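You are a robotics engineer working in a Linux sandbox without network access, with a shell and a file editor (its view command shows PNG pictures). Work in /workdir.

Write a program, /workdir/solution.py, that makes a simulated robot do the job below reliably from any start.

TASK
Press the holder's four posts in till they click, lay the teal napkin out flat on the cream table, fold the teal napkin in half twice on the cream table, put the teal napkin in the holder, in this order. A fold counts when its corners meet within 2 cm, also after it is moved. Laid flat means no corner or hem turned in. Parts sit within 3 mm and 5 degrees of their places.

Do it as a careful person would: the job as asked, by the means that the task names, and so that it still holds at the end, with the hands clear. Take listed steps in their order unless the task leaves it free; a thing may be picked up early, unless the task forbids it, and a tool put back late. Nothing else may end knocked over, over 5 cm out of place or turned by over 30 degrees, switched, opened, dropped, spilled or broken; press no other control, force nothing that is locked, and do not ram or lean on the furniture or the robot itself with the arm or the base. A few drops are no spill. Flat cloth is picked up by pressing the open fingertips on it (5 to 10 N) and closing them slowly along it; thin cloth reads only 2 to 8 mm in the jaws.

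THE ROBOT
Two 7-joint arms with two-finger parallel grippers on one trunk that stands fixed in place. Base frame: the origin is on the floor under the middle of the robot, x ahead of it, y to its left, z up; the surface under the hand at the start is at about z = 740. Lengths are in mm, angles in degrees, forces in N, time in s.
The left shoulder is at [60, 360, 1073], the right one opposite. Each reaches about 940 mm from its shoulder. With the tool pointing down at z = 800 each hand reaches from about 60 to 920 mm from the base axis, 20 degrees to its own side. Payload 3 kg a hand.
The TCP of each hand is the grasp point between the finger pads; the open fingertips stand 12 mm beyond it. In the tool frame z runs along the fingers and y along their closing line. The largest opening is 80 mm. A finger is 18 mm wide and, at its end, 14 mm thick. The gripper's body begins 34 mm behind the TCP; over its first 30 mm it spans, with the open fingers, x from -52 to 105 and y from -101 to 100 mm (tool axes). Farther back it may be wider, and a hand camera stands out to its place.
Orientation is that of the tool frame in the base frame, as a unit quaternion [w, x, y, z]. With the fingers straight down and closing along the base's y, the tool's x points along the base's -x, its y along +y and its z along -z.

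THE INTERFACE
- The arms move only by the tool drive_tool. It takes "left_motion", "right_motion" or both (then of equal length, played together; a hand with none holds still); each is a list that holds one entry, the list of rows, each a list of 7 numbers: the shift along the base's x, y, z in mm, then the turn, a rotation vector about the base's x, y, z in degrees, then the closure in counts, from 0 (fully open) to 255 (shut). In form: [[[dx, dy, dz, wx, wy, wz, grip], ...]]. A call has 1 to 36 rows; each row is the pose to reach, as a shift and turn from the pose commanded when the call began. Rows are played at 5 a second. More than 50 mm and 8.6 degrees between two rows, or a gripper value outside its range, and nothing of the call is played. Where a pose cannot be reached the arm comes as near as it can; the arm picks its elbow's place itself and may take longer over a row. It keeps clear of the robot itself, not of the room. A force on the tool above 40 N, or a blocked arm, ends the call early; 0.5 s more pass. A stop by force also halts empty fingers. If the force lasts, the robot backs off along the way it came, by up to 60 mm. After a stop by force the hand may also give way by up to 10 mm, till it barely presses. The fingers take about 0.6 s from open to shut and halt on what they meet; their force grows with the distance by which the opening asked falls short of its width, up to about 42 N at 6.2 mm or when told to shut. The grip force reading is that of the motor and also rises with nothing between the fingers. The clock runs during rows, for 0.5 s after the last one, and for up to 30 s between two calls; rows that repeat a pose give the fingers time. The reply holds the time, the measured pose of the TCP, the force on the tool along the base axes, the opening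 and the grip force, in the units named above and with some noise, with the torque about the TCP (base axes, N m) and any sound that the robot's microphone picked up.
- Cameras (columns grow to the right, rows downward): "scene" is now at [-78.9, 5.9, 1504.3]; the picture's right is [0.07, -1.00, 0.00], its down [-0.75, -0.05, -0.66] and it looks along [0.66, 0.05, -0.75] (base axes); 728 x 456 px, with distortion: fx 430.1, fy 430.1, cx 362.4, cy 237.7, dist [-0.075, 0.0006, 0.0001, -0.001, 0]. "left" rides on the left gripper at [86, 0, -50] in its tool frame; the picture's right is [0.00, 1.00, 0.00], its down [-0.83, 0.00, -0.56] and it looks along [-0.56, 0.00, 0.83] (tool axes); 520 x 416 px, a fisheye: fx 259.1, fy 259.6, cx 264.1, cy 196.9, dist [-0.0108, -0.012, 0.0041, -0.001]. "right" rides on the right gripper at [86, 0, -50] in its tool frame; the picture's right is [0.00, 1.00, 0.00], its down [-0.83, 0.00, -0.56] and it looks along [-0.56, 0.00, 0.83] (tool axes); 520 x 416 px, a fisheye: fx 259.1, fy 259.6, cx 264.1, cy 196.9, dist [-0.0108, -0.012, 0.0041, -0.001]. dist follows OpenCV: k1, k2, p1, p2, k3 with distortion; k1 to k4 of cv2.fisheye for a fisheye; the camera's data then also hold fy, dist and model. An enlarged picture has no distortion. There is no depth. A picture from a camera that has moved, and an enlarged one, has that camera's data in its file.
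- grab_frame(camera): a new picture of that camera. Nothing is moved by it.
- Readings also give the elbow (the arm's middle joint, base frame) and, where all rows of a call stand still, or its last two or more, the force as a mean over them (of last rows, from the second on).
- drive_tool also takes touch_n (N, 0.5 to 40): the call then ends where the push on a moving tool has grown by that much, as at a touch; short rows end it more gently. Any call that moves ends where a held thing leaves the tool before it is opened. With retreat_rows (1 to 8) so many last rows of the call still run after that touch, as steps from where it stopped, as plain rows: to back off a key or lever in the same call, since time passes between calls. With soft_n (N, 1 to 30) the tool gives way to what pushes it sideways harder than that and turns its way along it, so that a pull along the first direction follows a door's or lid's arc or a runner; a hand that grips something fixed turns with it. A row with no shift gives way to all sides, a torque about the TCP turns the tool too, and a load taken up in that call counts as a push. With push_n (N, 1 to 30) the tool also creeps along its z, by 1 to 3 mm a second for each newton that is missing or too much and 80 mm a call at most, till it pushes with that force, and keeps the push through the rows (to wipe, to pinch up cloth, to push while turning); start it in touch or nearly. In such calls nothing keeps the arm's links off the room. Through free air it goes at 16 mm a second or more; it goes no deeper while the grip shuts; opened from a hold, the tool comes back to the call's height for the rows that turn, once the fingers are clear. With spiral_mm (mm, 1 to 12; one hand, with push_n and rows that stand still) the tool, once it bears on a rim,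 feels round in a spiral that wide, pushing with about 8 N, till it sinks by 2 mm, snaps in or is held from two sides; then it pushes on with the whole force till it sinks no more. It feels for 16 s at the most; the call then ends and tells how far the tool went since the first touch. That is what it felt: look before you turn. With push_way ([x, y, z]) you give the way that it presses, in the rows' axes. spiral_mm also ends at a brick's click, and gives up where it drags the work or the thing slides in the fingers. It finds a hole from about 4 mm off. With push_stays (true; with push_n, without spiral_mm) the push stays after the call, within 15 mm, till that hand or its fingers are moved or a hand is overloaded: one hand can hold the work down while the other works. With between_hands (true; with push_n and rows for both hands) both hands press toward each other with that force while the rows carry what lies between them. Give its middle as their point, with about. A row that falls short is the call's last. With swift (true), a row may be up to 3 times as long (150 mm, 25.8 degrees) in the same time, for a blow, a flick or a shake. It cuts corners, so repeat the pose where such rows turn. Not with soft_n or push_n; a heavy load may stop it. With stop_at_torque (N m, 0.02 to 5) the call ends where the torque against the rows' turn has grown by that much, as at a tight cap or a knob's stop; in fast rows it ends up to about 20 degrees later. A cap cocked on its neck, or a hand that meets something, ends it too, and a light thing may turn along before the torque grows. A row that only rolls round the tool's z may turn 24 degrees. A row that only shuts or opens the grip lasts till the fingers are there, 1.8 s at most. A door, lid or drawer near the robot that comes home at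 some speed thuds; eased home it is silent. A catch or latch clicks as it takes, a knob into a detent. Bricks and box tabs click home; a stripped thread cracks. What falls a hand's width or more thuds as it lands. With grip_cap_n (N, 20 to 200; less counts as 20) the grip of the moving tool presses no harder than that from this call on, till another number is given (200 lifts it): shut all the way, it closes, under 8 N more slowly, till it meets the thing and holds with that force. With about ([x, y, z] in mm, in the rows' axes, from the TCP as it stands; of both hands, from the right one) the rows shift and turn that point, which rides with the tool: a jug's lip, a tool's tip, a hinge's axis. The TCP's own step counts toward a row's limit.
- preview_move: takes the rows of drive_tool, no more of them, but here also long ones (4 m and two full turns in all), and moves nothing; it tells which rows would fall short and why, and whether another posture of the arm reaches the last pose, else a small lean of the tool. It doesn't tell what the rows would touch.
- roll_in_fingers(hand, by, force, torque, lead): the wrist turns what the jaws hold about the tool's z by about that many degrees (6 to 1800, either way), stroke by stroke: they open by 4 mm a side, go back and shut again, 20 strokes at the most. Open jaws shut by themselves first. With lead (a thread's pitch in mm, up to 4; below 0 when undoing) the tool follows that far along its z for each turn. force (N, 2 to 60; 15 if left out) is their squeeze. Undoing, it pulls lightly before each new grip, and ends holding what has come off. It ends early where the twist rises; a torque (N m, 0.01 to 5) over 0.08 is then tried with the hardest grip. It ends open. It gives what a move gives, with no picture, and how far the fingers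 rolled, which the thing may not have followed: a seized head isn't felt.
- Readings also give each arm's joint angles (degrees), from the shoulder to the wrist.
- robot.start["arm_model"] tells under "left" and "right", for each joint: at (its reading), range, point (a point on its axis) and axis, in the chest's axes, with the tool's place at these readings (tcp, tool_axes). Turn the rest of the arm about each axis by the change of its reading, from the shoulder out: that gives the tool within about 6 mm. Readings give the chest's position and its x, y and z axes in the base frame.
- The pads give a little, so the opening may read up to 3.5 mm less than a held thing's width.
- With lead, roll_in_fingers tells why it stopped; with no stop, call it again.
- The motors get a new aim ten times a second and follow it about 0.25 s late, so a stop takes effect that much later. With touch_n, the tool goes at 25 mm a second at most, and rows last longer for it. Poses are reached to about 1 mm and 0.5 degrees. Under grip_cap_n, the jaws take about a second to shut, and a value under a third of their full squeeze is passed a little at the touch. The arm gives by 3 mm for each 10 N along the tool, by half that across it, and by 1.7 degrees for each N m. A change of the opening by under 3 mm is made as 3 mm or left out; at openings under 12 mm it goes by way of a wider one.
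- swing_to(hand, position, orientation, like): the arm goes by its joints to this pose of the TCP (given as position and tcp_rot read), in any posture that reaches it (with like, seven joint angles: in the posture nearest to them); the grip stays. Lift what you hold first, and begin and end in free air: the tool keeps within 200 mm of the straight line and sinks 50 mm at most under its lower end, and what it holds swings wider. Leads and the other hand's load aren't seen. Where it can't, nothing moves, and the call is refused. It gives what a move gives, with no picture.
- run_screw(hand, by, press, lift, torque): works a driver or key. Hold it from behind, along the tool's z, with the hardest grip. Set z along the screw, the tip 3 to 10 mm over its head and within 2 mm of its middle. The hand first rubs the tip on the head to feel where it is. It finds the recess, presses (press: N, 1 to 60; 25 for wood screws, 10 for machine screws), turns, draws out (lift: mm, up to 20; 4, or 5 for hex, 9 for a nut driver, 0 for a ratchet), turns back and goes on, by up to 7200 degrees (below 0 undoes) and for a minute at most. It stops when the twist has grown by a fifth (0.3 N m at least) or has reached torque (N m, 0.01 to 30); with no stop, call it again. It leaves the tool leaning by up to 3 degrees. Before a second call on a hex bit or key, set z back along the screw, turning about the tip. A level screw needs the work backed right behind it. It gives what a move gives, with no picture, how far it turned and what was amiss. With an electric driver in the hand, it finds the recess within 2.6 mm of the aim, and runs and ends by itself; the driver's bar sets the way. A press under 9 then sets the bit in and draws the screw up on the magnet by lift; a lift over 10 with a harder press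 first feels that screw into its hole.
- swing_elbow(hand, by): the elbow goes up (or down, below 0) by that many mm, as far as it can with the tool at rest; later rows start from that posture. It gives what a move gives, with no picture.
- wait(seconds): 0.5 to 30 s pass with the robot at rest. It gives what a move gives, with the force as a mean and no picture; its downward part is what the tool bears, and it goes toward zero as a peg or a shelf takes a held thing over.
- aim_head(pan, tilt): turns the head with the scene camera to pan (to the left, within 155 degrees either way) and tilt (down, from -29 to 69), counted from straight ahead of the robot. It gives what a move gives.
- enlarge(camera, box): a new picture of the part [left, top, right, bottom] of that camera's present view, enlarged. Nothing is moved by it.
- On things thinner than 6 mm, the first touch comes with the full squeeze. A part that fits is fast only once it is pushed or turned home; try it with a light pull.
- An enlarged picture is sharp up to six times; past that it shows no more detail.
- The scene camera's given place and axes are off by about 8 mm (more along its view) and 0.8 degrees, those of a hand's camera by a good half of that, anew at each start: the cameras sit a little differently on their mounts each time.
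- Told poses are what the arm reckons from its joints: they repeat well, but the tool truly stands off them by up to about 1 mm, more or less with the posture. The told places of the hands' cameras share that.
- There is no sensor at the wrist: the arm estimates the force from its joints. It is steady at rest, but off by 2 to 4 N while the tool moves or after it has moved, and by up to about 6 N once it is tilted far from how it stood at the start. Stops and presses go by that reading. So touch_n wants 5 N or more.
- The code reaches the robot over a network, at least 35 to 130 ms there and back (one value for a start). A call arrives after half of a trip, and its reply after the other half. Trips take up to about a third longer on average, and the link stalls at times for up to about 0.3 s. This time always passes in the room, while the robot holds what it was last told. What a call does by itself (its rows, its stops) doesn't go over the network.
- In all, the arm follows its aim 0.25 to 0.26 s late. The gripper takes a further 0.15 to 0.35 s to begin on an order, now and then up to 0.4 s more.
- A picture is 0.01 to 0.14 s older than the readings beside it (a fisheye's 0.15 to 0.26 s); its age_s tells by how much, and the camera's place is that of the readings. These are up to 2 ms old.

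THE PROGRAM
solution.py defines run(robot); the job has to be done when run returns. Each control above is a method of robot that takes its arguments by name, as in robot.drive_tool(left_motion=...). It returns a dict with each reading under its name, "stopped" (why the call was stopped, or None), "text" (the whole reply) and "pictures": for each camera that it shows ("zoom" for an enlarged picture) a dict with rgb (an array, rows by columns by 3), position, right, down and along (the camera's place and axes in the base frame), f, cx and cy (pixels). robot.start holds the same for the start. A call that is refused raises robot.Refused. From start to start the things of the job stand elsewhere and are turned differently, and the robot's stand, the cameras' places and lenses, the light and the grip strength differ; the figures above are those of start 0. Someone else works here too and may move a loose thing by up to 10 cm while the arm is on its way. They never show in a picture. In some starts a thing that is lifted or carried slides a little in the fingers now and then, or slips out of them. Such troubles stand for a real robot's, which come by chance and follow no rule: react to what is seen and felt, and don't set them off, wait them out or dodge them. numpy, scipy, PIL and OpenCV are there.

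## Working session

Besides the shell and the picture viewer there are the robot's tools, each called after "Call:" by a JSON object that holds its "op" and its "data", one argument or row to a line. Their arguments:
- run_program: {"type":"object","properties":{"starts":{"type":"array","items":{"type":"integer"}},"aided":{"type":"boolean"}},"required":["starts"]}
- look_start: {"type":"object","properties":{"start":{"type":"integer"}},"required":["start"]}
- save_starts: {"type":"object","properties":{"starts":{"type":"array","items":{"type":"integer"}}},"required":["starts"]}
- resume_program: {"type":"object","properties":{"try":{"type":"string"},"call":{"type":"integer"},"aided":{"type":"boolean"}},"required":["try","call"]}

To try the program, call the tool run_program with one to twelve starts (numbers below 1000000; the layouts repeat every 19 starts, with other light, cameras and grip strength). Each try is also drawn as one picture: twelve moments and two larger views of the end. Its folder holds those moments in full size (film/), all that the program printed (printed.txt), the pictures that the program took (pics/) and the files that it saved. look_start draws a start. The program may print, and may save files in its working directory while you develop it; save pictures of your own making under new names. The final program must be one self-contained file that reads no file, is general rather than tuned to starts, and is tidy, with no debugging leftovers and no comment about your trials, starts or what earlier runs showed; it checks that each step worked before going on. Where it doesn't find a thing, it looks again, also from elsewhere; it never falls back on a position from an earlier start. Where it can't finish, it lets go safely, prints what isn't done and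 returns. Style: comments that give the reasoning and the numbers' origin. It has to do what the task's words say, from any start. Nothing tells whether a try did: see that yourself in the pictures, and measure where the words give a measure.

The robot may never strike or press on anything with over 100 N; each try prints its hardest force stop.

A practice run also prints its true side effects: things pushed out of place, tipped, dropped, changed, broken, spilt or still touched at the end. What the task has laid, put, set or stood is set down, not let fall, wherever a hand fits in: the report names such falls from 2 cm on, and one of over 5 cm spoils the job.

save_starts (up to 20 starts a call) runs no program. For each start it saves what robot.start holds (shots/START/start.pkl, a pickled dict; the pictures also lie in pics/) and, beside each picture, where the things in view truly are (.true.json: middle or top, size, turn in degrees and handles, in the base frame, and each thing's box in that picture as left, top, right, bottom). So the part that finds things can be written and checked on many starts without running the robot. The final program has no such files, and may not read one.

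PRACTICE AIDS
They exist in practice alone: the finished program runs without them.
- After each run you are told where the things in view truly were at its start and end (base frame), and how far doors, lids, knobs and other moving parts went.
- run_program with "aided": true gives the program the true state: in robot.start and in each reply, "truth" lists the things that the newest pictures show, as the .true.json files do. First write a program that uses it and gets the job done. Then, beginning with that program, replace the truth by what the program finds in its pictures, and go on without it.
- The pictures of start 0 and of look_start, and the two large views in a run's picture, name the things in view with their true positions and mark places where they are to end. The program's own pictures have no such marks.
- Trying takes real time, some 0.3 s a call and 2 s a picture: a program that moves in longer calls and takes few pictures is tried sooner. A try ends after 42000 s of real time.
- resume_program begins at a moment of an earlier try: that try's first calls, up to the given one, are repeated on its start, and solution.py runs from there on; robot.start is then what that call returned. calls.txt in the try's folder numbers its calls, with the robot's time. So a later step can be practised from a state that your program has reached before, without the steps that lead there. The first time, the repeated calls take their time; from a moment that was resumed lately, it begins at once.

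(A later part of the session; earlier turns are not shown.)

View /workdir/v/b.png

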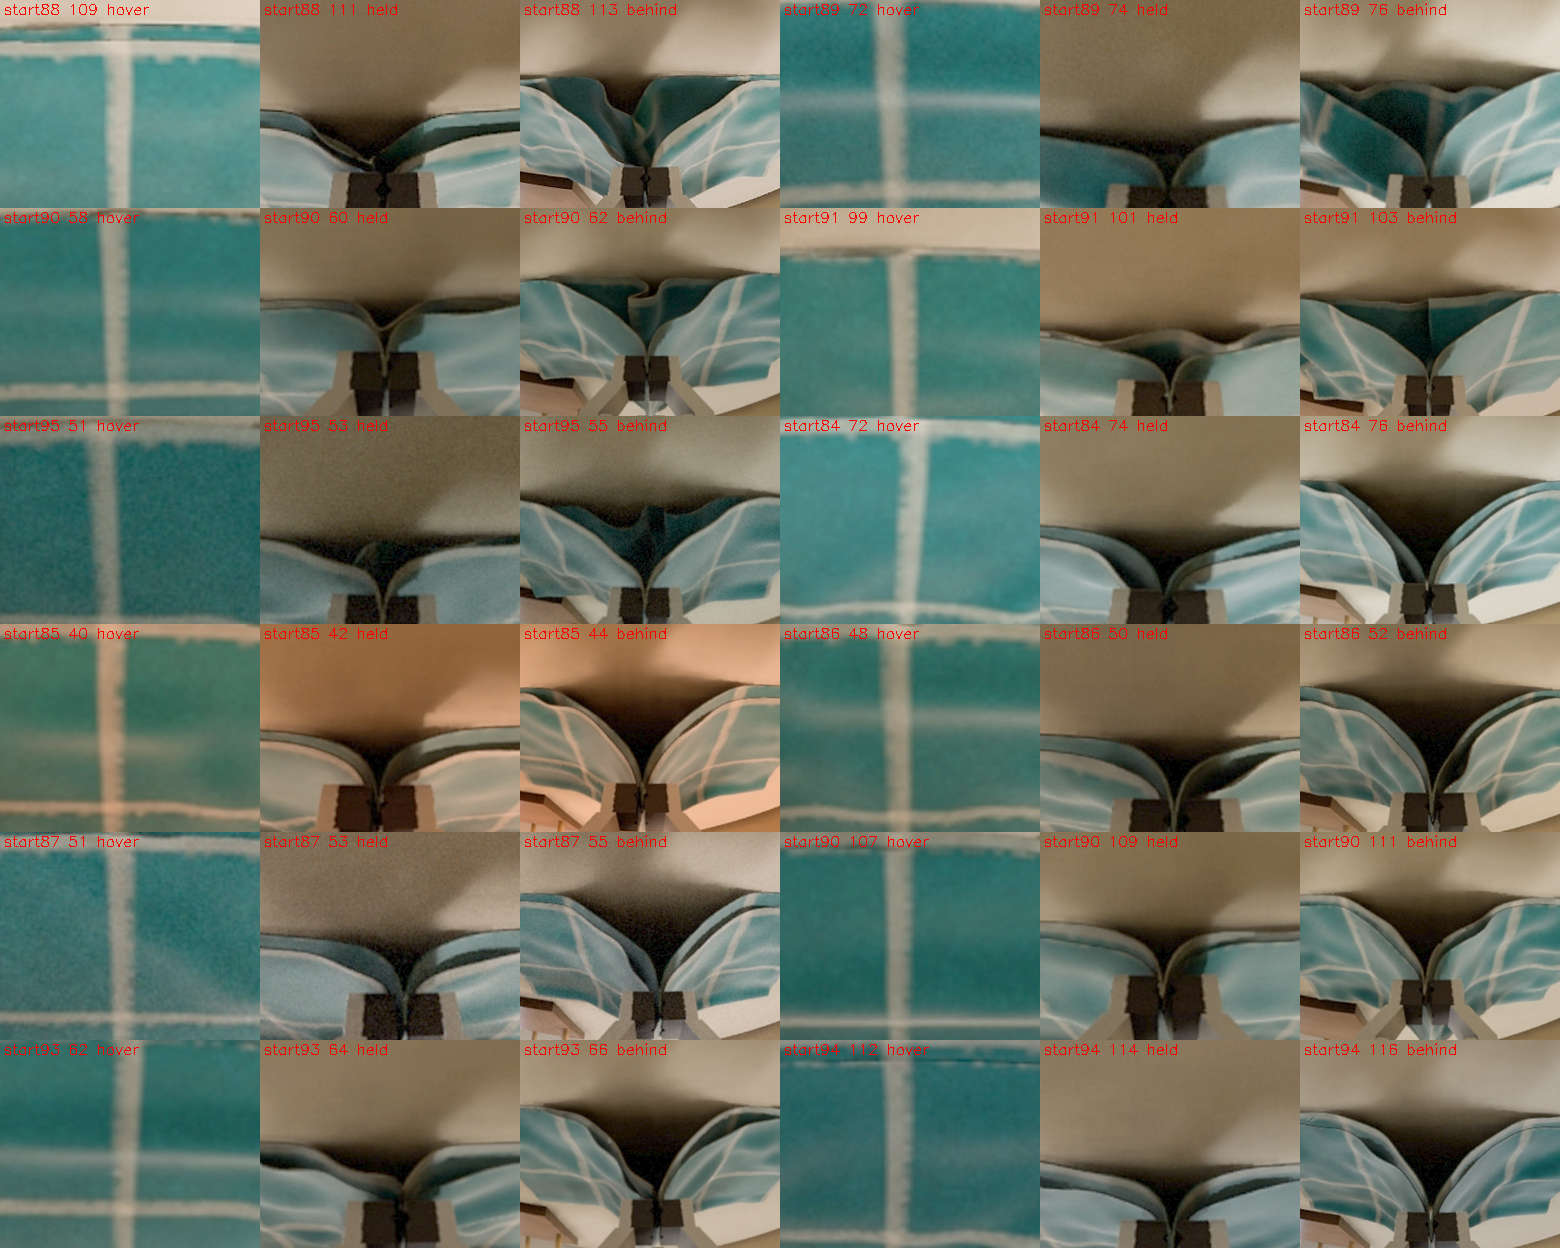

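View /workdir/v/a.png

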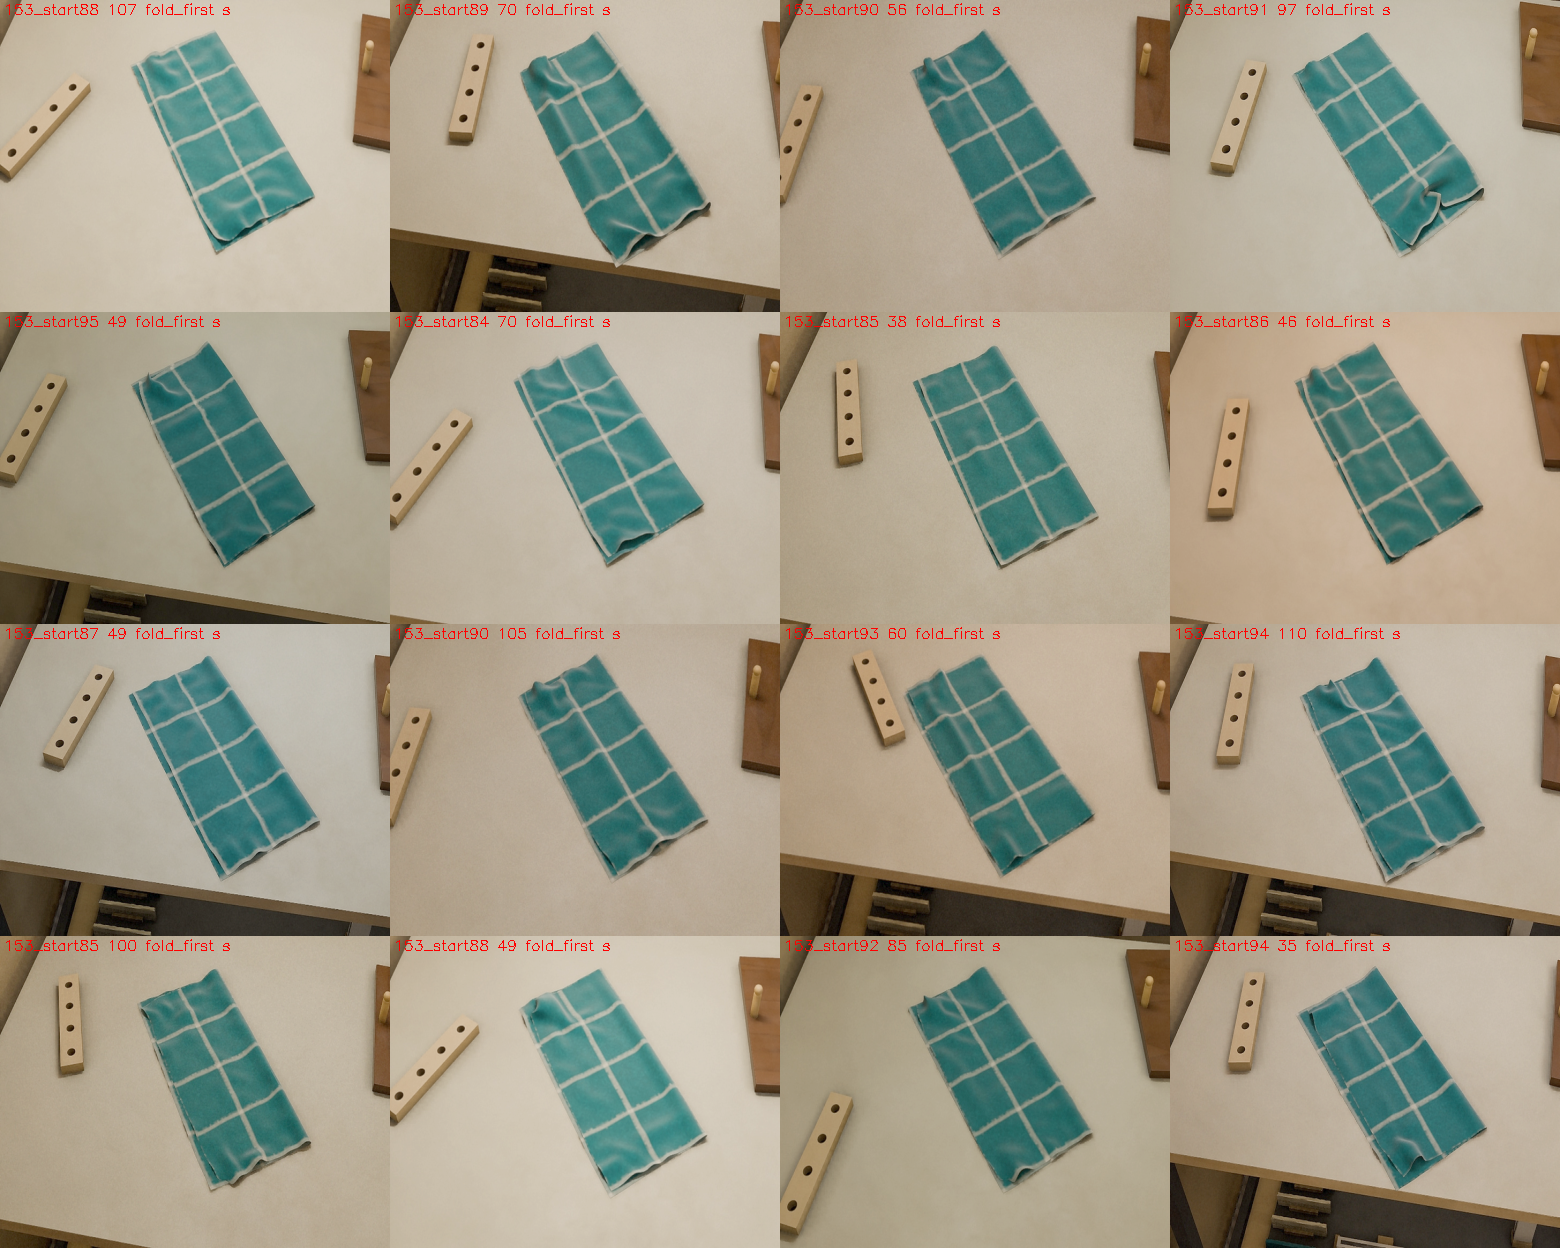

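```bash
cd /workdir; sed -n '/^def level_grid/,$p' src/e_shape.py | head -150; cat /tmp/flow.py; python3 /tmp/flow.py 153
```

```text
def level_grid(origin, ahead, across, rows, columns):
    """Points on a lying cloth, in steps of 0.5 mm over those two ranges."""
    grid = origin + np.arange(*rows, 0.5)[:, None, None] * ahead + np.arange(*columns, 0.5)[:, None] * across
    return np.dstack([grid, np.full(grid.shape[:2], TABLE_Z + 2)])


def find_tip(view, cream, place, out):
    """The cloth's outermost point near a place, and its width 14 mm behind that; or None."""
    grid = level_grid(place, out, left_of(out), (-70, 70), (-70, 70))
    cloth = cloth_in(view, cream, grid)
    end = max(np.flatnonzero(cloth.sum(1) > 2), default=0)
    if not 28 <= end < len(cloth) - 1 or not cloth[end - 6].any():
        return None
    return grid[end - 6][cloth[end - 6]].mean(0)[:2] + 3 * out, cloth[end - 28].sum() * 0.5


def edge_points(cloth, visible, lines):
    """(line, first point with cloth) for those lines of a grid on which bare table is seen before it."""
    lines = lines[lines < len(cloth)]
    first = cloth[lines].argmax(1)
    return np.c_[lines, first][(first > 20) & visible[lines, first - 20]]


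def find_edge(view, cream, guess, inward):
    """How far inward of a guess the cloth's edge lies; or None."""
    grid = level_grid(guess, left_of(inward), inward, (-35, 35), (-45, 45))
    points = edge_points(cloth_in(view, cream, grid), seen(view, grid), np.arange(0, len(grid), 4))
    return np.median(points[:, 1]) / 2 - 45 if len(points) > 12 else None


def find_corner(view, cream, guess, ahead, across, reach, length=110.0):
    """Where a hem meets a side within `reach` of a guess, and the way that hem runs; or None.

    The cloth lies `ahead` of the hem and `across` from the side. So much of the hem's length is used.
    """
    grid = level_grid(guess, ahead, across, (-reach - 25, reach + 70), (-reach - 25, reach + length))
    cloth, visible = cloth_in(view, cream, grid), seen(view, grid)
    hem = edge_points(cloth.T, visible.T, int(2 * (2 * reach + 25)) + np.arange(0, 120, 4))
    if len(hem) < 8:
        return None
    side = edge_points(cloth, visible, int(np.median(hem[:, 1])) + np.arange(24, 100, 4))
    if len(side) < 8:
        return None
    column = np.median(side[:, 1])
    hem = edge_points(cloth.T, visible.T, int(column) + np.arange(20, int(2 * length), 4))
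    if len(hem) < 20:
        return None
    slope = stats.theilslopes(hem[:, 1], hem[:, 0])[0]
    row = np.median(hem[:, 1] - slope * (hem[:, 0] - column))
    column += slope * (np.median(side[:, 0]) - row)
    return grid[0, 0, :2] + (row * ahead + column * across) / 2, unit(across + slope * ahead)
import sys,glob,re
for r in sorted(glob.glob(f'/workdir/runs/{sys.argv[1]}_*'),key=lambda r:int(r.split('start')[1])):
    out=[]
    for l in open(r+'/log.txt'):
        l=l.rstrip()
        if l.startswith('posts done'): out.append('P%d'%float(l.split()[-1]))
        elif l.startswith(' move'): out.append({'tip':'1','tips':'2','hem':'H'}[l.split()[1]]+('+' if l.split()[2]=='1' else ''))
        elif l.startswith(' scrape'): out.append('sc')
        elif l.startswith(' turn'): out.append('tu')
        elif l.startswith('  no glide'): out.append('NOGLIDE')
        elif l.startswith('  lost'): out.append('LOST')
        elif l.startswith('  no '): out.append(l.split()[1].upper()+'?')
        elif 'stop:' in l and ('above' in l or 'blocked' in l or 'over 40' in l): out.append('!')
        elif l.startswith('SEE'): t=l.split()[-1]
        elif l.startswith('FLAT'): out.append('FLAT'+t)
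        elif l.startswith('  #fold_first'):
            import numpy as np
            C=np.array(eval(l[l.index('[['):])); D=np.linalg.norm(C[:,None]-C,axis=2)+999*np.eye(4); out.append('F1=%d'%D.min(1).max())
        elif l.startswith('  #fold_second'): out.append('F2='+l.split()[2])
        elif l.startswith('  #loaded'): out.append('L='+l.split()[2])
        elif l.startswith('  #'): out.append(l.split()[0][1:]+'='+l.split()[2])
        elif l.startswith(' misfit'): out.append('(m%s)'%l.split()[1])
    print(r.split('start')[1],' '.join(out),'t',t)
84 P311 1 2 2+ 2 2+ 2 2+ 2 tu tu sc H FLAT999 F1=12 (m10) F2=31 L=32 1 1 1 H+ 2 2 t 1472
85 P460 1 2+ 2 H+ FLAT770 F1=11 (m7) F2=16 L=25 1 1 1 2 H+ sc FLAT1337 F1=33 (m14) F2=22 t 1480
86 ! P823 1 2 2 2+ sc H FLAT1275 F1=14 (m11) F2=17 L=28 t 1459
87 P361 1 2 H 2+ H tu sc FLAT720 F1=12 (m10) F2=10 L=20 end=20 t 898
88 P204 1 2 2+ 2 H+ sc tu sc FLAT688 F1=50 (m4) F2=48 L=45 1 2 H+ sc FLAT1188 F1=18 (m8) 1 2 2+ t 1446
89 P537 1 2 2+ H tu sc tu sc H H+ FLAT1115 F1=7 (m11) 2+ 2 H+ FLAT1486 t 1486
90 P298 2 2+ 1 2+ 2 tu sc H LOST 2 H+ FLAT895 F1=15 (m9) 2+ 2 H+ FLAT1290 F1=15 (m7) F2=29 L=20 end=19 t 1468
91 P265 2 2 2+ 2 tu sc 2+ 2 2+ 2+ 2 2+ sc H tu sc tu sc H+ sc FLAT1320 F1=25 (m7) t 1479
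92 P231 1 2 2+ 2+ 2 1 2 H 2 H+ tu sc H sc H+ FLAT1182 F1=26 (m13) F2=31 L=35 1 1 t 1462
93 P439 1 2 H+ 2+ 2+ H tu sc H FLAT945 F1=11 (m11) F2=11 L=20 1 2+ 2 2+ 2 2 t 1496
94 P359 1 2 2+ H FLAT626 F1=25 (m17) F2=54 L=48 1 2+ 2 2+ 2+ 2 tu sc H FLAT1340 F1=17 (m8) F2=15 t 1477
95 P318 2+ 2 H+ tu sc H+ FLAT750 F1=16 (m15) H+ 2+ 2+ 2 2+ 2 H+ sc tu t 1498
```

```bash
cd /workdir; cat > /tmp/mm.py <<'E'
import sys,glob,re; sys.path.insert(0,'/tmp')
from ld import load
from off import m
import cv2,numpy as np
out=[]
for r in sorted(sum([glob.glob('/workdir/runs/'+p) for p in sys.argv[1:]],[])):
    r=r.split('/')[-1]; D=load(r)
    for i,d in enumerate(D):
        if d['tag']!='fold_first': continue
        k=next((k for k in range(i,min(i+6,len(D))) if D[k]['tag']=='hover' and D[k]['camera']=='left'),None)
        b=next((k for k in range(i,min(i+9,len(D))) if D[k]['tag']=='behind'),None)
        if k is None or b is None: continue
        e=D[b]; lb=m.teal_in(m.View(e['picture'],e['mount']),e['cream'],e['patch']).mean()
        d=D[k]; v=m.View(d['picture'],d['mount']); C=np.array(d['truth']['own_corners'])[:,:2]
        A=m.heading(35); s=C@A; L=m.left_of(A)
        lo=[max(C[sel],key=lambda c:c@L) for sel in (s<s.mean(),s>s.mean())]
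        up=[min(C[sel],key=lambda c:c@L) for sel in (s<s.mean(),s>s.mean())]
        A=m.unit(lo[1]-lo[0]); L=m.left_of(A); c=np.mean(lo,0)
        g=m.level_grid(c,-L,A,(-15,115),(-48,48)); im=v.sample(g)[...,::-1].copy(); im=(255*(im/255.)**0.8).astype(np.uint8)
        for t in range(0,110,10): cv2.line(im,(0,30+2*t),(6,30+2*t),(0,0,255))
        cv2.putText(im,f"{r[9:]} {i} {lb:.2f} "+' '.join('%d'%((a-b)@L) for a,b in zip(lo,up)),(3,14),0,.5,(0,0,255),1); out.append(im)
while len(out)%8: out.append(out[0]*0)
cv2.imwrite('/workdir/v/a.png',np.vstack([np.hstack(out[k:k+8]) for k in range(0,len(out),8)]))
E
python3 /tmp/mm.py '151_*' '153_*'
```

```text
(no output)
```

View /workdir/v/a.png

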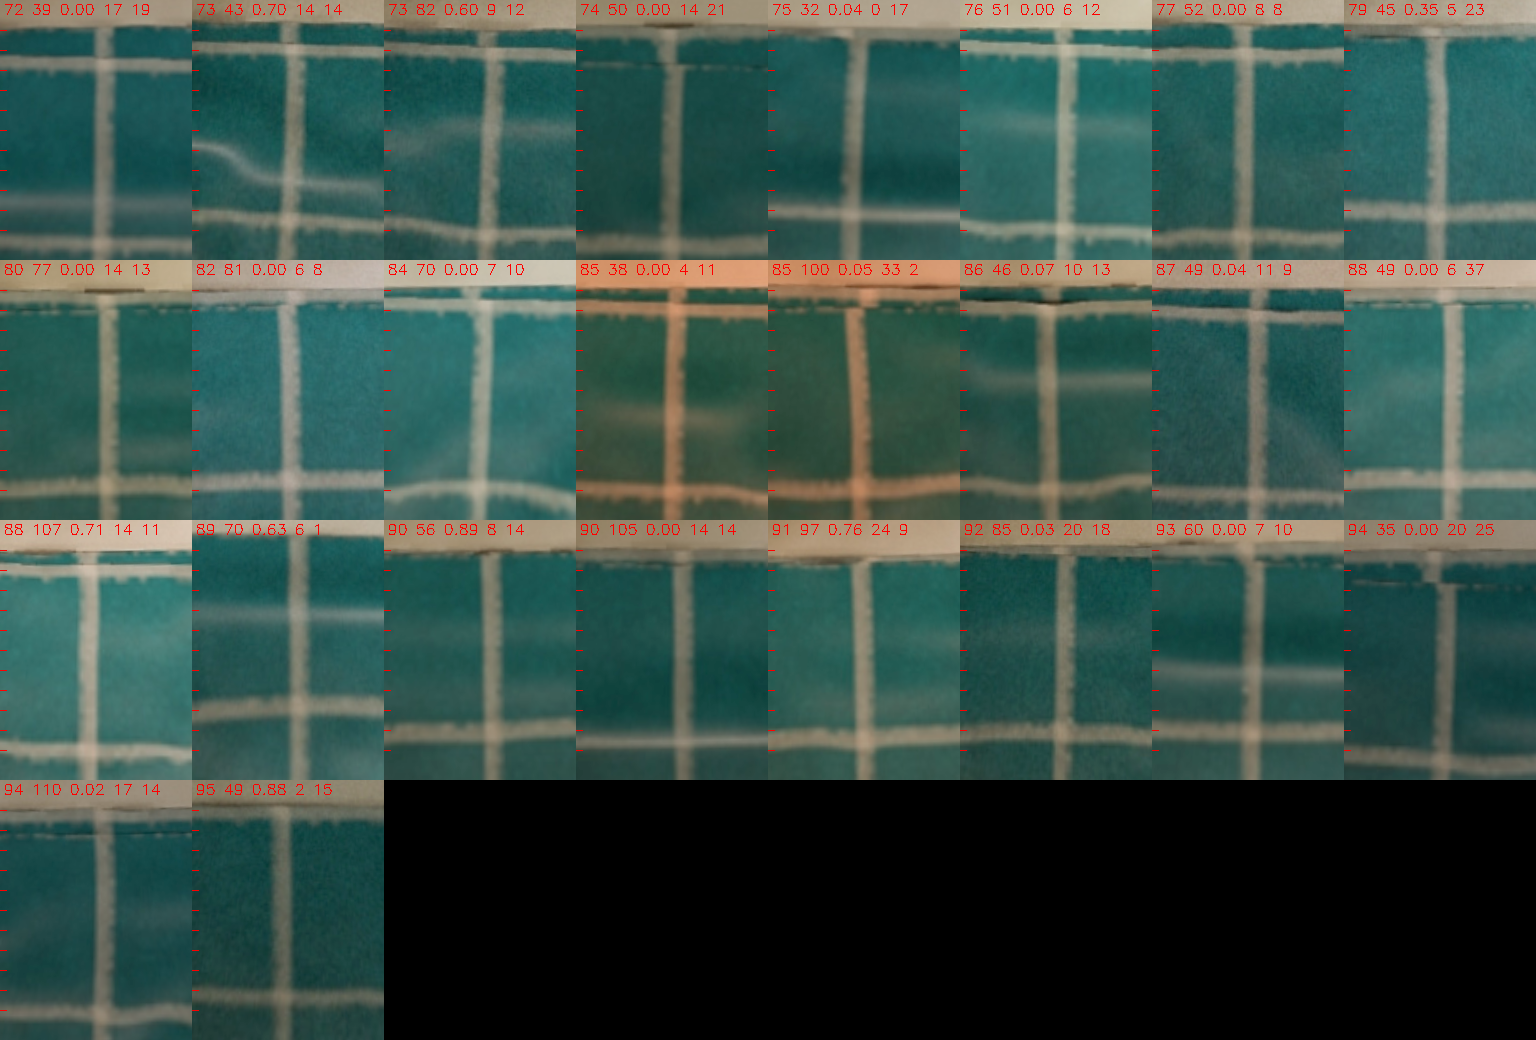

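```bash
cd /workdir; python3 /tmp/v3.py 2 153_start84:77,84,86,85; grep -n "" runs/153_start95/calls.txt | sed -n 1,3p; grep -n "SEE fold_first\|SEE fetched" runs/153_start95/log.txt runs/153_start89/log.txt runs/153_start90/log.txt runs/153_start84/log.txt| awk '{print $1,$2,$3,$NF}'
```

```text
1:1 1.6 s swing_to
2:2 4.0 s swing_to
3:3 5.1 s aim_head
runs/153_start95/log.txt:192:SEE fold_first #49 806
runs/153_start95/log.txt:209:SEE fetched #50 849
runs/153_start95/log.txt:219:SEE fetched #57 902
runs/153_start95/log.txt:229:SEE fetched #64 959
runs/153_start89/log.txt:259:SEE fold_first #70 1168
runs/153_start89/log.txt:275:SEE fetched #71 1214
runs/153_start90/log.txt:217:SEE fold_first #56 949
runs/153_start90/log.txt:233:SEE fetched #57 987
runs/153_start90/log.txt:243:SEE fetched #64 1042
runs/153_start90/log.txt:320:SEE fold_first #105 1344
runs/153_start90/log.txt:331:SEE fetched #106 1368
runs/153_start84/log.txt:231:SEE fold_first #70 1056
runs/153_start84/log.txt:247:SEE fetched #71 1102
```

View /workdir/v/a.png

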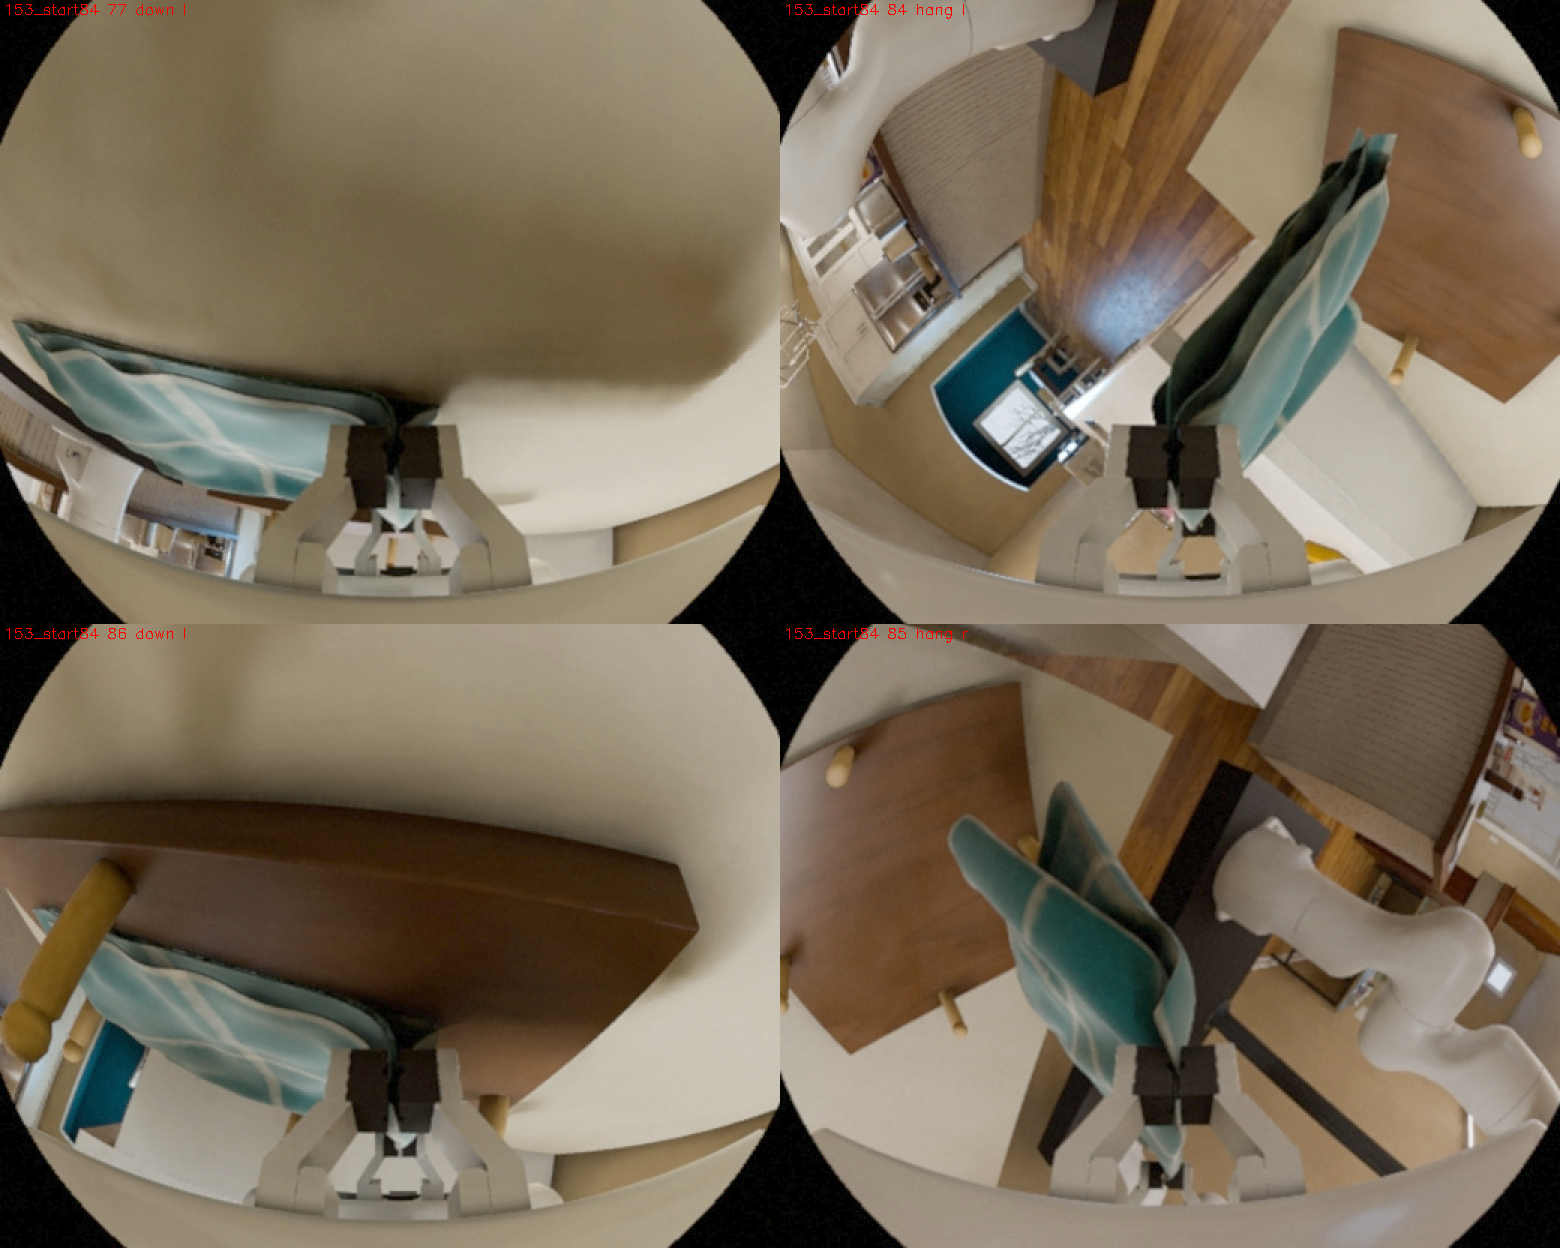

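```bash
cd /workdir; cat /tmp/mk.sh; grep -n "^def " src/z48.py; sed -n '/^def margin/,/^def /p' src/z48.py; grep -h "margin" runs/152*/log.txt runs/149*/log.txt runs/150*/log.txt | head -20; sed -n '/^class Rig/,$p' src/a_core.py
```

```text
#!/bin/bash
# usage: mk.sh STATE_RUN helper.py <<< body
cd /workdir; { cat src/$2; cat; } > src/z99.py; python3 src/build.py z99.py state=$1
1:def gp(n,tag,a=None):
4:def rel(n,tag,pic=False):
11:def to_hang(n,o):
20:def lay(n,tag,marks,origin,angle,speed=90,pic=False):
31:def lay_swift(n,tag,marks,k,origin,angle,pic=False):
35:def marks_way(n,marks,origin,angle):
38:def open_front(H,ahead,jaws):
40:def close_front(H,ahead,jaws,push):
42:def ptrial(n,k,push,jaws,rows=10,off=0.0,insets=(20,168),tilt=9,first=False,stages=None,ease=False):
69:def to_first_carry(n,f,o,go=True):
78:def land(n,tag,marks,k,origin,speed=70,hang=False):
85:def squeeze(end,cap=None,rows=6):
89:def steps(n,tag,marks,end,first=0):
95:def two(mid,lift=1.5):
101:def jaw(n,h='left',tag='j'):
103:def rl(n,tag):
107:def side_pic(n):
110:def relay(n,tag,marks,end,pics=True,first=False,speed=90):
115:def smooth(n,place,ang,z=TABLE_Z,push=6.0,jaws=50):
120:def iron(n,o,inset=7,push=10.0,spots=(-45,45,-136,136)):
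130:def mpinch(n,depths=(5,164),tilts=(3,9),jaws=47,push=12,mode='pos',first=True,bow=0,hands=HANDS):
146:def margin(n,by=16):
149:def crease(n,lean=15,dwell=8):
154:def page(n,table,mode,back=26,push=6.0,depths=(9,168),lead=0,jaws=40,pics=False,tilt=9):
def margin(n,by=16):
    H=n.hands; line=mpinch(n,depths=(5,164),push=5,hands=['left'])
    H.shift(at(-by*line,0),speed=40); H.shift(-17*UP,speed=60); H.work_jaws(56,{'left':np.zeros(2)},3.0); H.shift(25*UP,speed=100); jaw(n); H.rise()
def crease(n,lean=15,dwell=8):
  ##margin max 361 [[0, 0, 1], [329, 5, 1], [346, -7, 1], [-15, -11, 2]] t 699.6
class Rig:
    """Keeps the latest readings and turns poses into rows."""

    def __init__(self, robot):
        self.robot = robot
        self.now = dict(robot.start)
        self.opening = {h: self.width(h) if self.width(h) > 16 else 0.0 for h in HANDS}
        self.mount = {c: np.zeros(6) for c in ("scene",) + HANDS}
        self.clicks = 0

    def note(self, reply):
        self.now.update(reply)
        self.clicks += "snap" in str(reply.get("heard"))
        if reply.get("heard"): log("      heard", reply["heard"], self.now["time_s"])  # DEV
        if self.now["left_elbow"][1] > 410: log("      ELBOW", self.now["left_elbow"], self.pose("left"), self.now["left_joint angles"])  # DEV
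        if self.now["time_s"] > CAP: raise SystemError("cap")  # DEV
        return reply

    def width(self, hand):
        return self.now[hand + "_width"]

    def force(self, hand):
        return np.array(self.now[hand + "_wrist_force"], float)

    def rot(self, hand):
        w, x, y, z = self.now[hand + "_tcp_rot"]
        return Rotation.from_quat([x, y, z, w]).as_matrix()

    def pose(self, hand):
        rot, p = self.rot(hand), self.now[hand + "_position"]
        z = rot[:, 2]
        lean = unit(z[:2]) * math.degrees(math.acos(np.clip(-z[2], -1, 1)))
        yaw = angle_of((Pose(p, 0.0, lean).rot @ DOWN).T @ -rot[:, 0])
        middle = bearing(hand, p) + np.mean(ROLL_RANGE[hand])
        return Pose(p, middle + wrap(yaw - middle), lean)

    @staticmethod
    def rows(start, steps):
        """The rows for [(pose, opening), ...] from a start; their turns run on past half a turn."""
        rows, last = [], np.zeros(3)
        for pose, opening in steps:
            turn = Rotation.from_matrix(pose.rot @ start.rot.T).as_rotvec(degrees=True)
            last = min(turn, turn - 360 * unit(turn), key=lambda option: dist(option, last))
            rows.append([*map(float, pose.p - start.p), *map(float, last),
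                         int(np.clip(round(255 * (1 - opening / FULL_OPEN)), 0, 255))])
        return rows

    def can_follow(self, way):
        """Whether the robot's own preview finds a list of {hand: pose} within reach and clear of itself."""
        motions = {hand + "_motion": [self.rows(self.pose(hand), [(poses[hand], 0) for poses in way])]
                   for hand in way[0]}
        try:
            text = self.robot.preview_move(**motions)["text"]
        except self.robot.Refused:
            log("      preview refused")  # DEV
            return False
        if "fall short" in text: log("      preview", text.replace("\n", " | ")[:200])  # DEV
        return "fall short" not in text

    def play(self, steps, **options):
        """Plays {hand: [(pose, opening), ...]}; a stop ends it."""
        starts = {hand: self.pose(hand) for hand in steps}
        for first in range(0, len(next(iter(steps.values()))), MAX_ROWS):
            motions = {}
            for hand in steps:
                part = steps[hand][first:first + MAX_ROWS]
                motions[hand + "_motion"] = [self.rows(starts[hand], part)]
                starts[hand], self.opening[hand] = part[-1]
            reply = self.note(self.robot.drive_tool(**motions, **options))
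            if reply["stopped"]:
                log("      stop:", reply["stopped"][:110], {h: self.pose(h) for h in steps})  # DEV
                break
        return reply

    def follow(self, ways, speed=200.0, opening=None, rest=0, **options):
        """Takes the hands through {hand: [poses]} together, starting and ending gently."""
        ways = {h: [self.pose(h)] + list(w) for h, w in ways.items()}
        legs = len(next(iter(ways.values()))) - 1
        # Each leg's length in rows: five rows a second, at most 45 mm and 7.5 degrees a row.
        spans = [max(max(dist(w[i].p, w[i + 1].p) / min(speed / 5, 45.0),
                         math.hypot(w[i + 1].yaw - w[i].yaw, dist(w[i].lean, w[i + 1].lean)) / 7.0, 1e-3)
                     for w in ways.values()) for i in range(legs)]
        marks = np.r_[0.0, np.cumsum(spans)]
        count = math.ceil(marks[-1]) + (1 if marks[-1] > 1.5 else 0)
        steps = np.ones(count)
        steps[[0, -1]] = 0.5
        times = np.interp(np.cumsum(steps) / steps.sum() * marks[-1], marks, np.arange(legs + 1))
        rows = {}
        for hand, way in ways.items():
            gap = self.opening[hand] if opening is None else opening
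            poses = [way[min(int(t), legs - 1)].blend(way[min(int(t), legs - 1) + 1], t - min(int(t), legs - 1))
                     for t in times]
            rows[hand] = [(pose, gap) for pose in poses + poses[-1:] * rest]
        return self.play(rows, **options)

    def go(self, goals, **options):
        return self.follow({h: [pose] for h, pose in goals.items()}, **options)

    def set_jaws(self, hands, opening, rows=1, rest=2, **options):
        """Takes the jaws to that opening in so many rows, with the hands at rest."""
        return self.play({h: [(self.pose(h), w) for w in [*np.linspace(self.opening[h], opening, rows + 1)[1:]] + [opening] * rest]
                          for h in hands}, **options)

    def swing(self, hand, pose, joints):
        """Goes to a pose by the joints, to the posture nearest to those angles; by rows if that is refused."""
        x, y, z, w = map(float, Rotation.from_matrix(pose.rot).as_quat())
        try:
            self.note(self.robot.swing_to(hand=hand, position=pose.p.tolist(), orientation=[w, x, y, z],
                                          like=[float(angle) for angle in joints]))
        except self.robot.Refused:
            log("      swing refused")  # DEV
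            self.go({hand: pose})

    def wait(self, seconds):
        return self.note(self.robot.wait(seconds=seconds))

    def look(self, camera):
        picture = self.note(self.robot.grab_frame(camera=camera))["pictures"][camera]
        return View(picture, self.mount[camera])

    def enlarge(self, view, points):
        """The part of the head's present view that holds these points, enlarged."""
        pixels = view.project(points)
        box = np.r_[np.maximum(pixels.min(0), 0), np.minimum(pixels.max(0), view.size - 1)]
        reply = self.note(self.robot.enlarge(camera="scene", box=[int(v) for v in box]))
        return View(reply["pictures"]["zoom"], self.mount["scene"])
# DEV<


def devtruth(rig, name):
    t = rig.now.get("truth") or []
    t = t["things"] if isinstance(t, dict) else t
    return [(x.get("centre"), x.get("tilt"), x.get("yaw")) if "own_corners" not in x else (np.array(x["own_corners"]).astype(int).tolist(), x["lies_open"], x["top_z"]) for x in t if x["name"] == name]
# DEV>
```

```bash
cd /workdir; for r in runs/153_*; do echo "== $r"; grep -E "FLAT|#fold_first|  end |@held|@down|@hang|taut" $r/log.txt | awk '/FLAT/{f=1} f{print} /#fold_first/{f=0}' | grep -v FLAT | cut -c1-130; done
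```

```text
== runs/153_start84
  end left [-7.   5.1] [(0, -1, -2)]
  end right [-3.1  2.9] [(3, -2, 1)]
  @held 264 [1.6, 2.3] [[-4, 7, -28], [365, 49, -32], [361, -323, -32], [-7, -270, -30]]
  taut 264 287 [-2.   1.1] [-0.6 -1. ]
  @hang 287 [1.6, 2.3] [[-1, 14, -21], [17, 36, -344], [-19, -323, -350], [-11, -287, -28]]
  @down 264 [1.6, 2.3] [[-1, 16, -14], [-11, 49, -14], [-8, -315, -2], [2, -276, -14]]
  #fold_first max 383 [[6, -11, 1], [0, 0, 0], [-377, 3, 3], [-369, -4, 2]]
== runs/153_start85
  end left [-4.1 -4.8] [(3, 1, -1)]
  end right [-6.1  2.8] [(0, 2, -3)]
  @held 255 [2.1, 2.1] [[-3, -266, -23], [364, -309, -29], [364, 67, -29], [-3, 6, -28]]
  @hang 292 [2.3, 2.3] [[-9, -306, -21], [15, -313, -357], [21, 54, -347], [1, 0, -29]]
  @down 271 [2.1, 2.1] [[-3, -287, -13], [-9, -322, -13], [-15, 50, -13], [-2, 15, -13]]
  #fold_first max 378 [[2, -5, 5], [0, 0, 0], [378, 2, 0], [376, -9, 2]]
  end left [-2.7 -2. ] [(2, 0, 2)]
  end right [3.8 2.9] [(1, 4, 3)]
  @held 256 [1.5, 2.3] [[362, -324, -32], [-1, -263, -29], [-5, 5, -28], [364, 45, -32]]
  @hang 297 [1.5, 2.1] [[25, -339, -351], [-3, -294, -27], [-1, 14, -21], [22, 21, -352]]
  @down 272 [1.5, 2.1] [[-16, -321, -12], [14, -271, -13], [0, 13, -13], [-12, 47, -13]]
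  #fold_first max 375 [[-375, 2, 2], [-368, -31, 1], [-17, -2, 3], [0, 0, 0]]
== runs/153_start86
  end left [-7.5  4. ] [(0, 2, -1)]
  end right [-3.9  4.2] [(1, 0, 5)]
  @held 262 [2.3, 2.3] [[-4, 7, -29], [-5, -275, -23], [358, -314, -21], [357, 42, -25]]
  taut 261 288 [-2.2  3.8] [-0.6  2.6]
  @hang 288 [2.3, 2.3] [[0, 15, -19], [-9, -302, -19], [26, -326, -348], [26, 24, -341]]
  @down 265 [2.3, 2.3] [[-2, 15, -14], [-5, -281, -14], [-13, -313, -14], [-12, 52, -14]]
  #fold_first max 375 [[371, -16, 2], [1, -11, 9], [0, 0, 0], [375, -2, 0]]
== runs/153_start87
  end left [-6.4 -2.6] [(3, -3, 7)]
  end right [-9.6 -2. ] [(0, 0, -2)]
  @held 262 [2.1, 2.1] [[-4, -264, -30], [367, -313, -31], [358, 61, -31], [-7, 5, -28]]
  taut 262 287 [-0.8  2.2] [-0.1  0.7]
  @hang 287 [2.1, 2.1] [[-12, -291, -26], [22, -314, -356], [49, 43, -346], [-1, -3, -30]]
  @down 265 [2.1, 2.1] [[-2, -282, -14], [-14, -321, -14], [-15, 49, -11], [-6, 14, -14]]
  #fold_first max 376 [[1, -12, 1], [0, 0, 0], [376, 0, 0], [375, -9, 2]]
== runs/153_start88
  end left [-1.  0.] [(2, 4, 3)]
  end right [4.1 0.4] [(3, -1, -1)]
  @held 262 [1.8, 2.0] [[361, -329, -33], [358, 41, -14], [-2, 3, -31], [-5, -271, -29]]
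  taut 263 287 [0.2 2.7] [1.6 2. ]
  @hang 287 [1.8, 2.0] [[-3, -322, -356], [0, 38, -339], [3, 16, -18], [-12, -291, -26]]
  @down 264 [1.8, 2.0] [[-10, -319, -15], [-19, 50, -15], [14, -1, -15], [-2, -280, -15]]
  #fold_first max 376 [[0, 0, 0], [376, -3, 0], [341, -40, 1], [7, -7, 1]]
  end left [-3.  -0.5] [(0, -1, 0)]
  end right [-3.9  4.1] [(1, 10, 10)]
  @held 257 [2.0, 1.8] [[-8, 7, -25], [8, -258, -13], [365, -312, -31], [364, 64, -31]]
  taut 256 287 [-1.4  2.7] [-0.8  1.6]
  @hang 287 [2.0, 1.6] [[-4, 12, -22], [2, -296, -17], [13, -328, -355], [0, 39, -349]]
  @down 265 [2.0, 1.6] [[-3, 13, -14], [2, -278, -14], [-13, -318, -8], [-21, 51, -8]]
  #fold_first max 378 [[-3, -11, 1], [-369, -12, 10], [-378, 2, 3], [0, 0, 0]]
== runs/153_start89
  end left [-5.5 -0.5] [(2, 0, 2)]
  end right [ 7.4 -3.8] [(3, 2, -2)]
  @held 266 [1.8, 1.8] [[359, -339, -31], [368, 31, -29], [-4, 6, -27], [-2, -275, -28]]
  taut 266 288 [-2.9  3.5] [-1.9  1.3]
  @hang 288 [1.8, 1.8] [[-15, -320, -352], [24, 28, -346], [0, 14, -20], [-10, -292, -26]]
  @down 265 [1.8, 1.8] [[-10, -317, -14], [-10, 48, -14], [1, 15, -14], [2, -281, -14]]
  #fold_first max 378 [[0, 0, 0], [378, 0, 0], [374, 1, 0], [2, -7, 1]]
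  end left [-4.2 -9.4] [(1, 0, 0)]
  end right [-4.5 -2.7] [(0, 0, -3)]
== runs/153_start90
  end left [-1.9  0.3] [(2, 2, 1)]
  end right [7.1 3.5] [(3, 1, -2)]
  @held 259 [2.2, 1.8] [[359, -335, -31], [365, 38, -31], [-2, 3, -30], [-5, -268, -27]]
  taut 259 289 [-1.4  4.1] [-1.4  4.2]
  @hang 289 [2.2, 1.8] [[-1, -332, -357], [17, 27, -348], [2, 14, -22], [-12, -293, -26]]
  @down 266 [2.2, 1.8] [[-13, -318, -14], [-12, 46, -14], [2, 14, -14], [-5, -280, -14]]
  #fold_first max 377 [[0, 0, 0], [377, -4, 0], [374, -19, 1], [3, -8, 1]]
  end left [1.8 1.4] [(2, 3, 3)]
  end right [0.8 3.2] [(3, 1, -2)]
  @held 260 [2.2, 2.2] [[365, -323, -30], [359, 50, -30], [-4, 9, -26], [-3, -268, -28]]
  taut 261 289 [0.1 2.7] [0.8 2.1]
  @hang 289 [2.2, 2.2] [[-5, -330, -357], [19, 32, -347], [0, 13, -23], [-10, -294, -26]]
  @down 266 [2.2, 2.2] [[-18, -319, -14], [-14, 49, -14], [0, 14, -14], [-3, -281, -14]]
  #fold_first max 376 [[0, 0, 0], [375, -5, 0], [375, -20, 1], [3, -15, 1]]
== runs/153_start91
  end left [-0.5 -0.3] [(2, 1, 5)]
  end right [11.5 13.2] [(3, 7, 16)]
  @held 248 [2.3, 1.9] [[349, -339, -31], [367, 35, -30], [-3, 9, -27], [-6, -262, -23]]
  taut 248 271 [1.2 3.4] [2.4 3.2]
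  @hang 271 [2.3, 1.9] [[0, -299, -342], [18, 26, -348], [1, 10, -26], [-9, -276, -30]]
  @down 247 [2.3, 1.9] [[-18, -308, -14], [-17, 56, -13], [1, 14, -14], [7, -275, -7]]
  #fold_first max 376 [[0, 0, 0], [374, -3, 0], [368, -12, 1], [-1, -24, 8]]
== runs/153_start92
  end left [-1.5  1. ] [(2, 3, 2)]
  end right [ 3.1 -2.4] [(1, 0, 3)]
  @held 265 [2.2, 2.0] [[363, -326, -31], [-2, -266, -29], [-2, 9, -26], [367, 48, -31]]
  taut 266 289 [-2.   2.6] [-1.4  1.4]
  @hang 289 [2.2, 2.0] [[8, -325, -351], [-8, -288, -27], [0, 10, -26], [15, 36, -350]]
  @down 267 [2.2, 2.0] [[-12, -314, -13], [9, -268, -13], [1, 14, -13], [-15, 49, -4]]
  #fold_first max 375 [[0, 0, 0], [17, -20, 1], [375, -16, 1], [375, 3, 4]]
== runs/153_start93
  end left [-5.   4.5] [(3, -1, 3)]
  end right [-3.5  1.5] [(2, 1, 0)]
  @held 265 [1.7, 2.3] [[357, 54, -27], [367, -316, -31], [-4, -268, -29], [-6, 8, -27]]
  taut 265 289 [-4.1  2.9] [-3.1  2.1]
  @hang 289 [1.7, 2.3] [[35, 47, -340], [16, -313, -356], [-12, -293, -26], [-1, 5, -29]]
  @down 265 [1.7, 2.3] [[-12, 50, -11], [-9, -320, -14], [-2, -279, -14], [-1, 15, -13]]
  #fold_first max 381 [[0, 0, 0], [-376, 4, 0], [-370, -3, 1], [4, -11, 1]]
== runs/153_start94
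  end left [-6.5 -2.2] [(1, 12, -1)]
  end right [-12.6   3.1] [(2, 9, 0)]
  @held 257 [1.6, 2.2] [[372, 66, -31], [3, 34, -31], [6, -260, -31], [375, -300, -31]]
  taut 256 280 [-2.4 -0.6] [-2.2 -2. ]
  @hang 280 [1.9, 2.2] [[40, 35, -382], [-13, -1, -36], [-2, -283, -28], [40, -325, -360]]
  @down 256 [1.6, 2.2] [[-16, 54, -13], [8, 26, -12], [7, -268, -13], [-16, -311, -12]]
  #fold_first max 376 [[0, 0, 0], [-5, -25, 1], [-367, -23, 1], [-376, -3, 0]]
  end left [-3.5  1.5] [(2, -1, 1)]
  end right [ 1.3 -0.5] [(1, 1, -2)]
  @held 264 [1.9, 2.2] [[363, -329, -25], [-3, -270, -28], [-3, 13, -23], [364, 41, -31]]
  taut 264 288 [-0.3 -1.5] [ 0.2 -2.3]
  @hang 288 [1.9, 2.2] [[37, -311, -355], [-11, -289, -27], [0, 15, -21], [17, 31, -345]]
  @down 264 [1.9, 2.2] [[-16, -316, -9], [0, -280, -14], [-1, 16, -14], [-18, 51, -14]]
  #fold_first max 376 [[-376, 5, 2], [-376, -12, 5], [0, -14, 2], [0, 0, 0]]
== runs/153_start95
  end left [-6.  4.] [(0, 2, 4)]
  end right [3.  2.4] [(1, -3, 2)]
  @held 265 [2.0, 2.4] [[-4, 6, -28], [-7, -274, -28], [356, -332, -32], [366, 39, -32]]
  taut 264 280 [0.1 0.5] [ 0.6 -0.8]
  @hang 280 [2.0, 2.4] [[0, 16, -20], [-12, -288, -25], [6, -324, -355], [2, 32, -350]]
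  @down 257 [2.0, 2.4] [[1, 13, -14], [-4, -274, -14], [-8, -312, -9], [-17, 51, -13]]
  #fold_first max 377 [[373, -13, 2], [3, -2, 1], [0, 0, 0], [377, 3, 0]]
```

```bash
cd /workdir; cat > /tmp/f1.py <<'E'
import sys; sys.path.insert(0,'/tmp')
from ld import load
import cv2,numpy as np
out=[]
for a in sys.argv[1:]:
    r,i,h=a.split(':'); D=load(r); i=int(i)
    ks=[next(k for k in range(i,0,-1) if D[k]['tag']==t and D[k]['camera'][0]==h) for t in ('hover','held','hang','arc','down','f1corner')]
    for k,box in zip(ks,((164,60,364,220),(134,150,394,358),(134,150,394,358),(134,150,394,358),(134,150,394,358),(134,40,394,248))):
        im=D[k]['picture']['rgb'][box[1]:box[3],box[0]:box[2],::-1]; im=cv2.resize(im,(260,208),interpolation=cv2.INTER_CUBIC); im=(255*(im/255.)**0.6).astype(np.uint8)
        cv2.putText(im,f"{r[4:]} {k} {D[k]['tag']} {h}",(3,14),0,.5,(0,0,255),1); out.append(im)
cv2.imwrite('/workdir/v/a.png',np.vstack([np.hstack(out[k:k+6]) for k in range(0,len(out),6)]))
E
python3 /tmp/f1.py 153_start85:100:r 153_start85:100:l 153_start88:49:l 153_start92:85:r 153_start94:35:l 153_start94:35:r 153_start87:49:l
```

```text
(no output)
```

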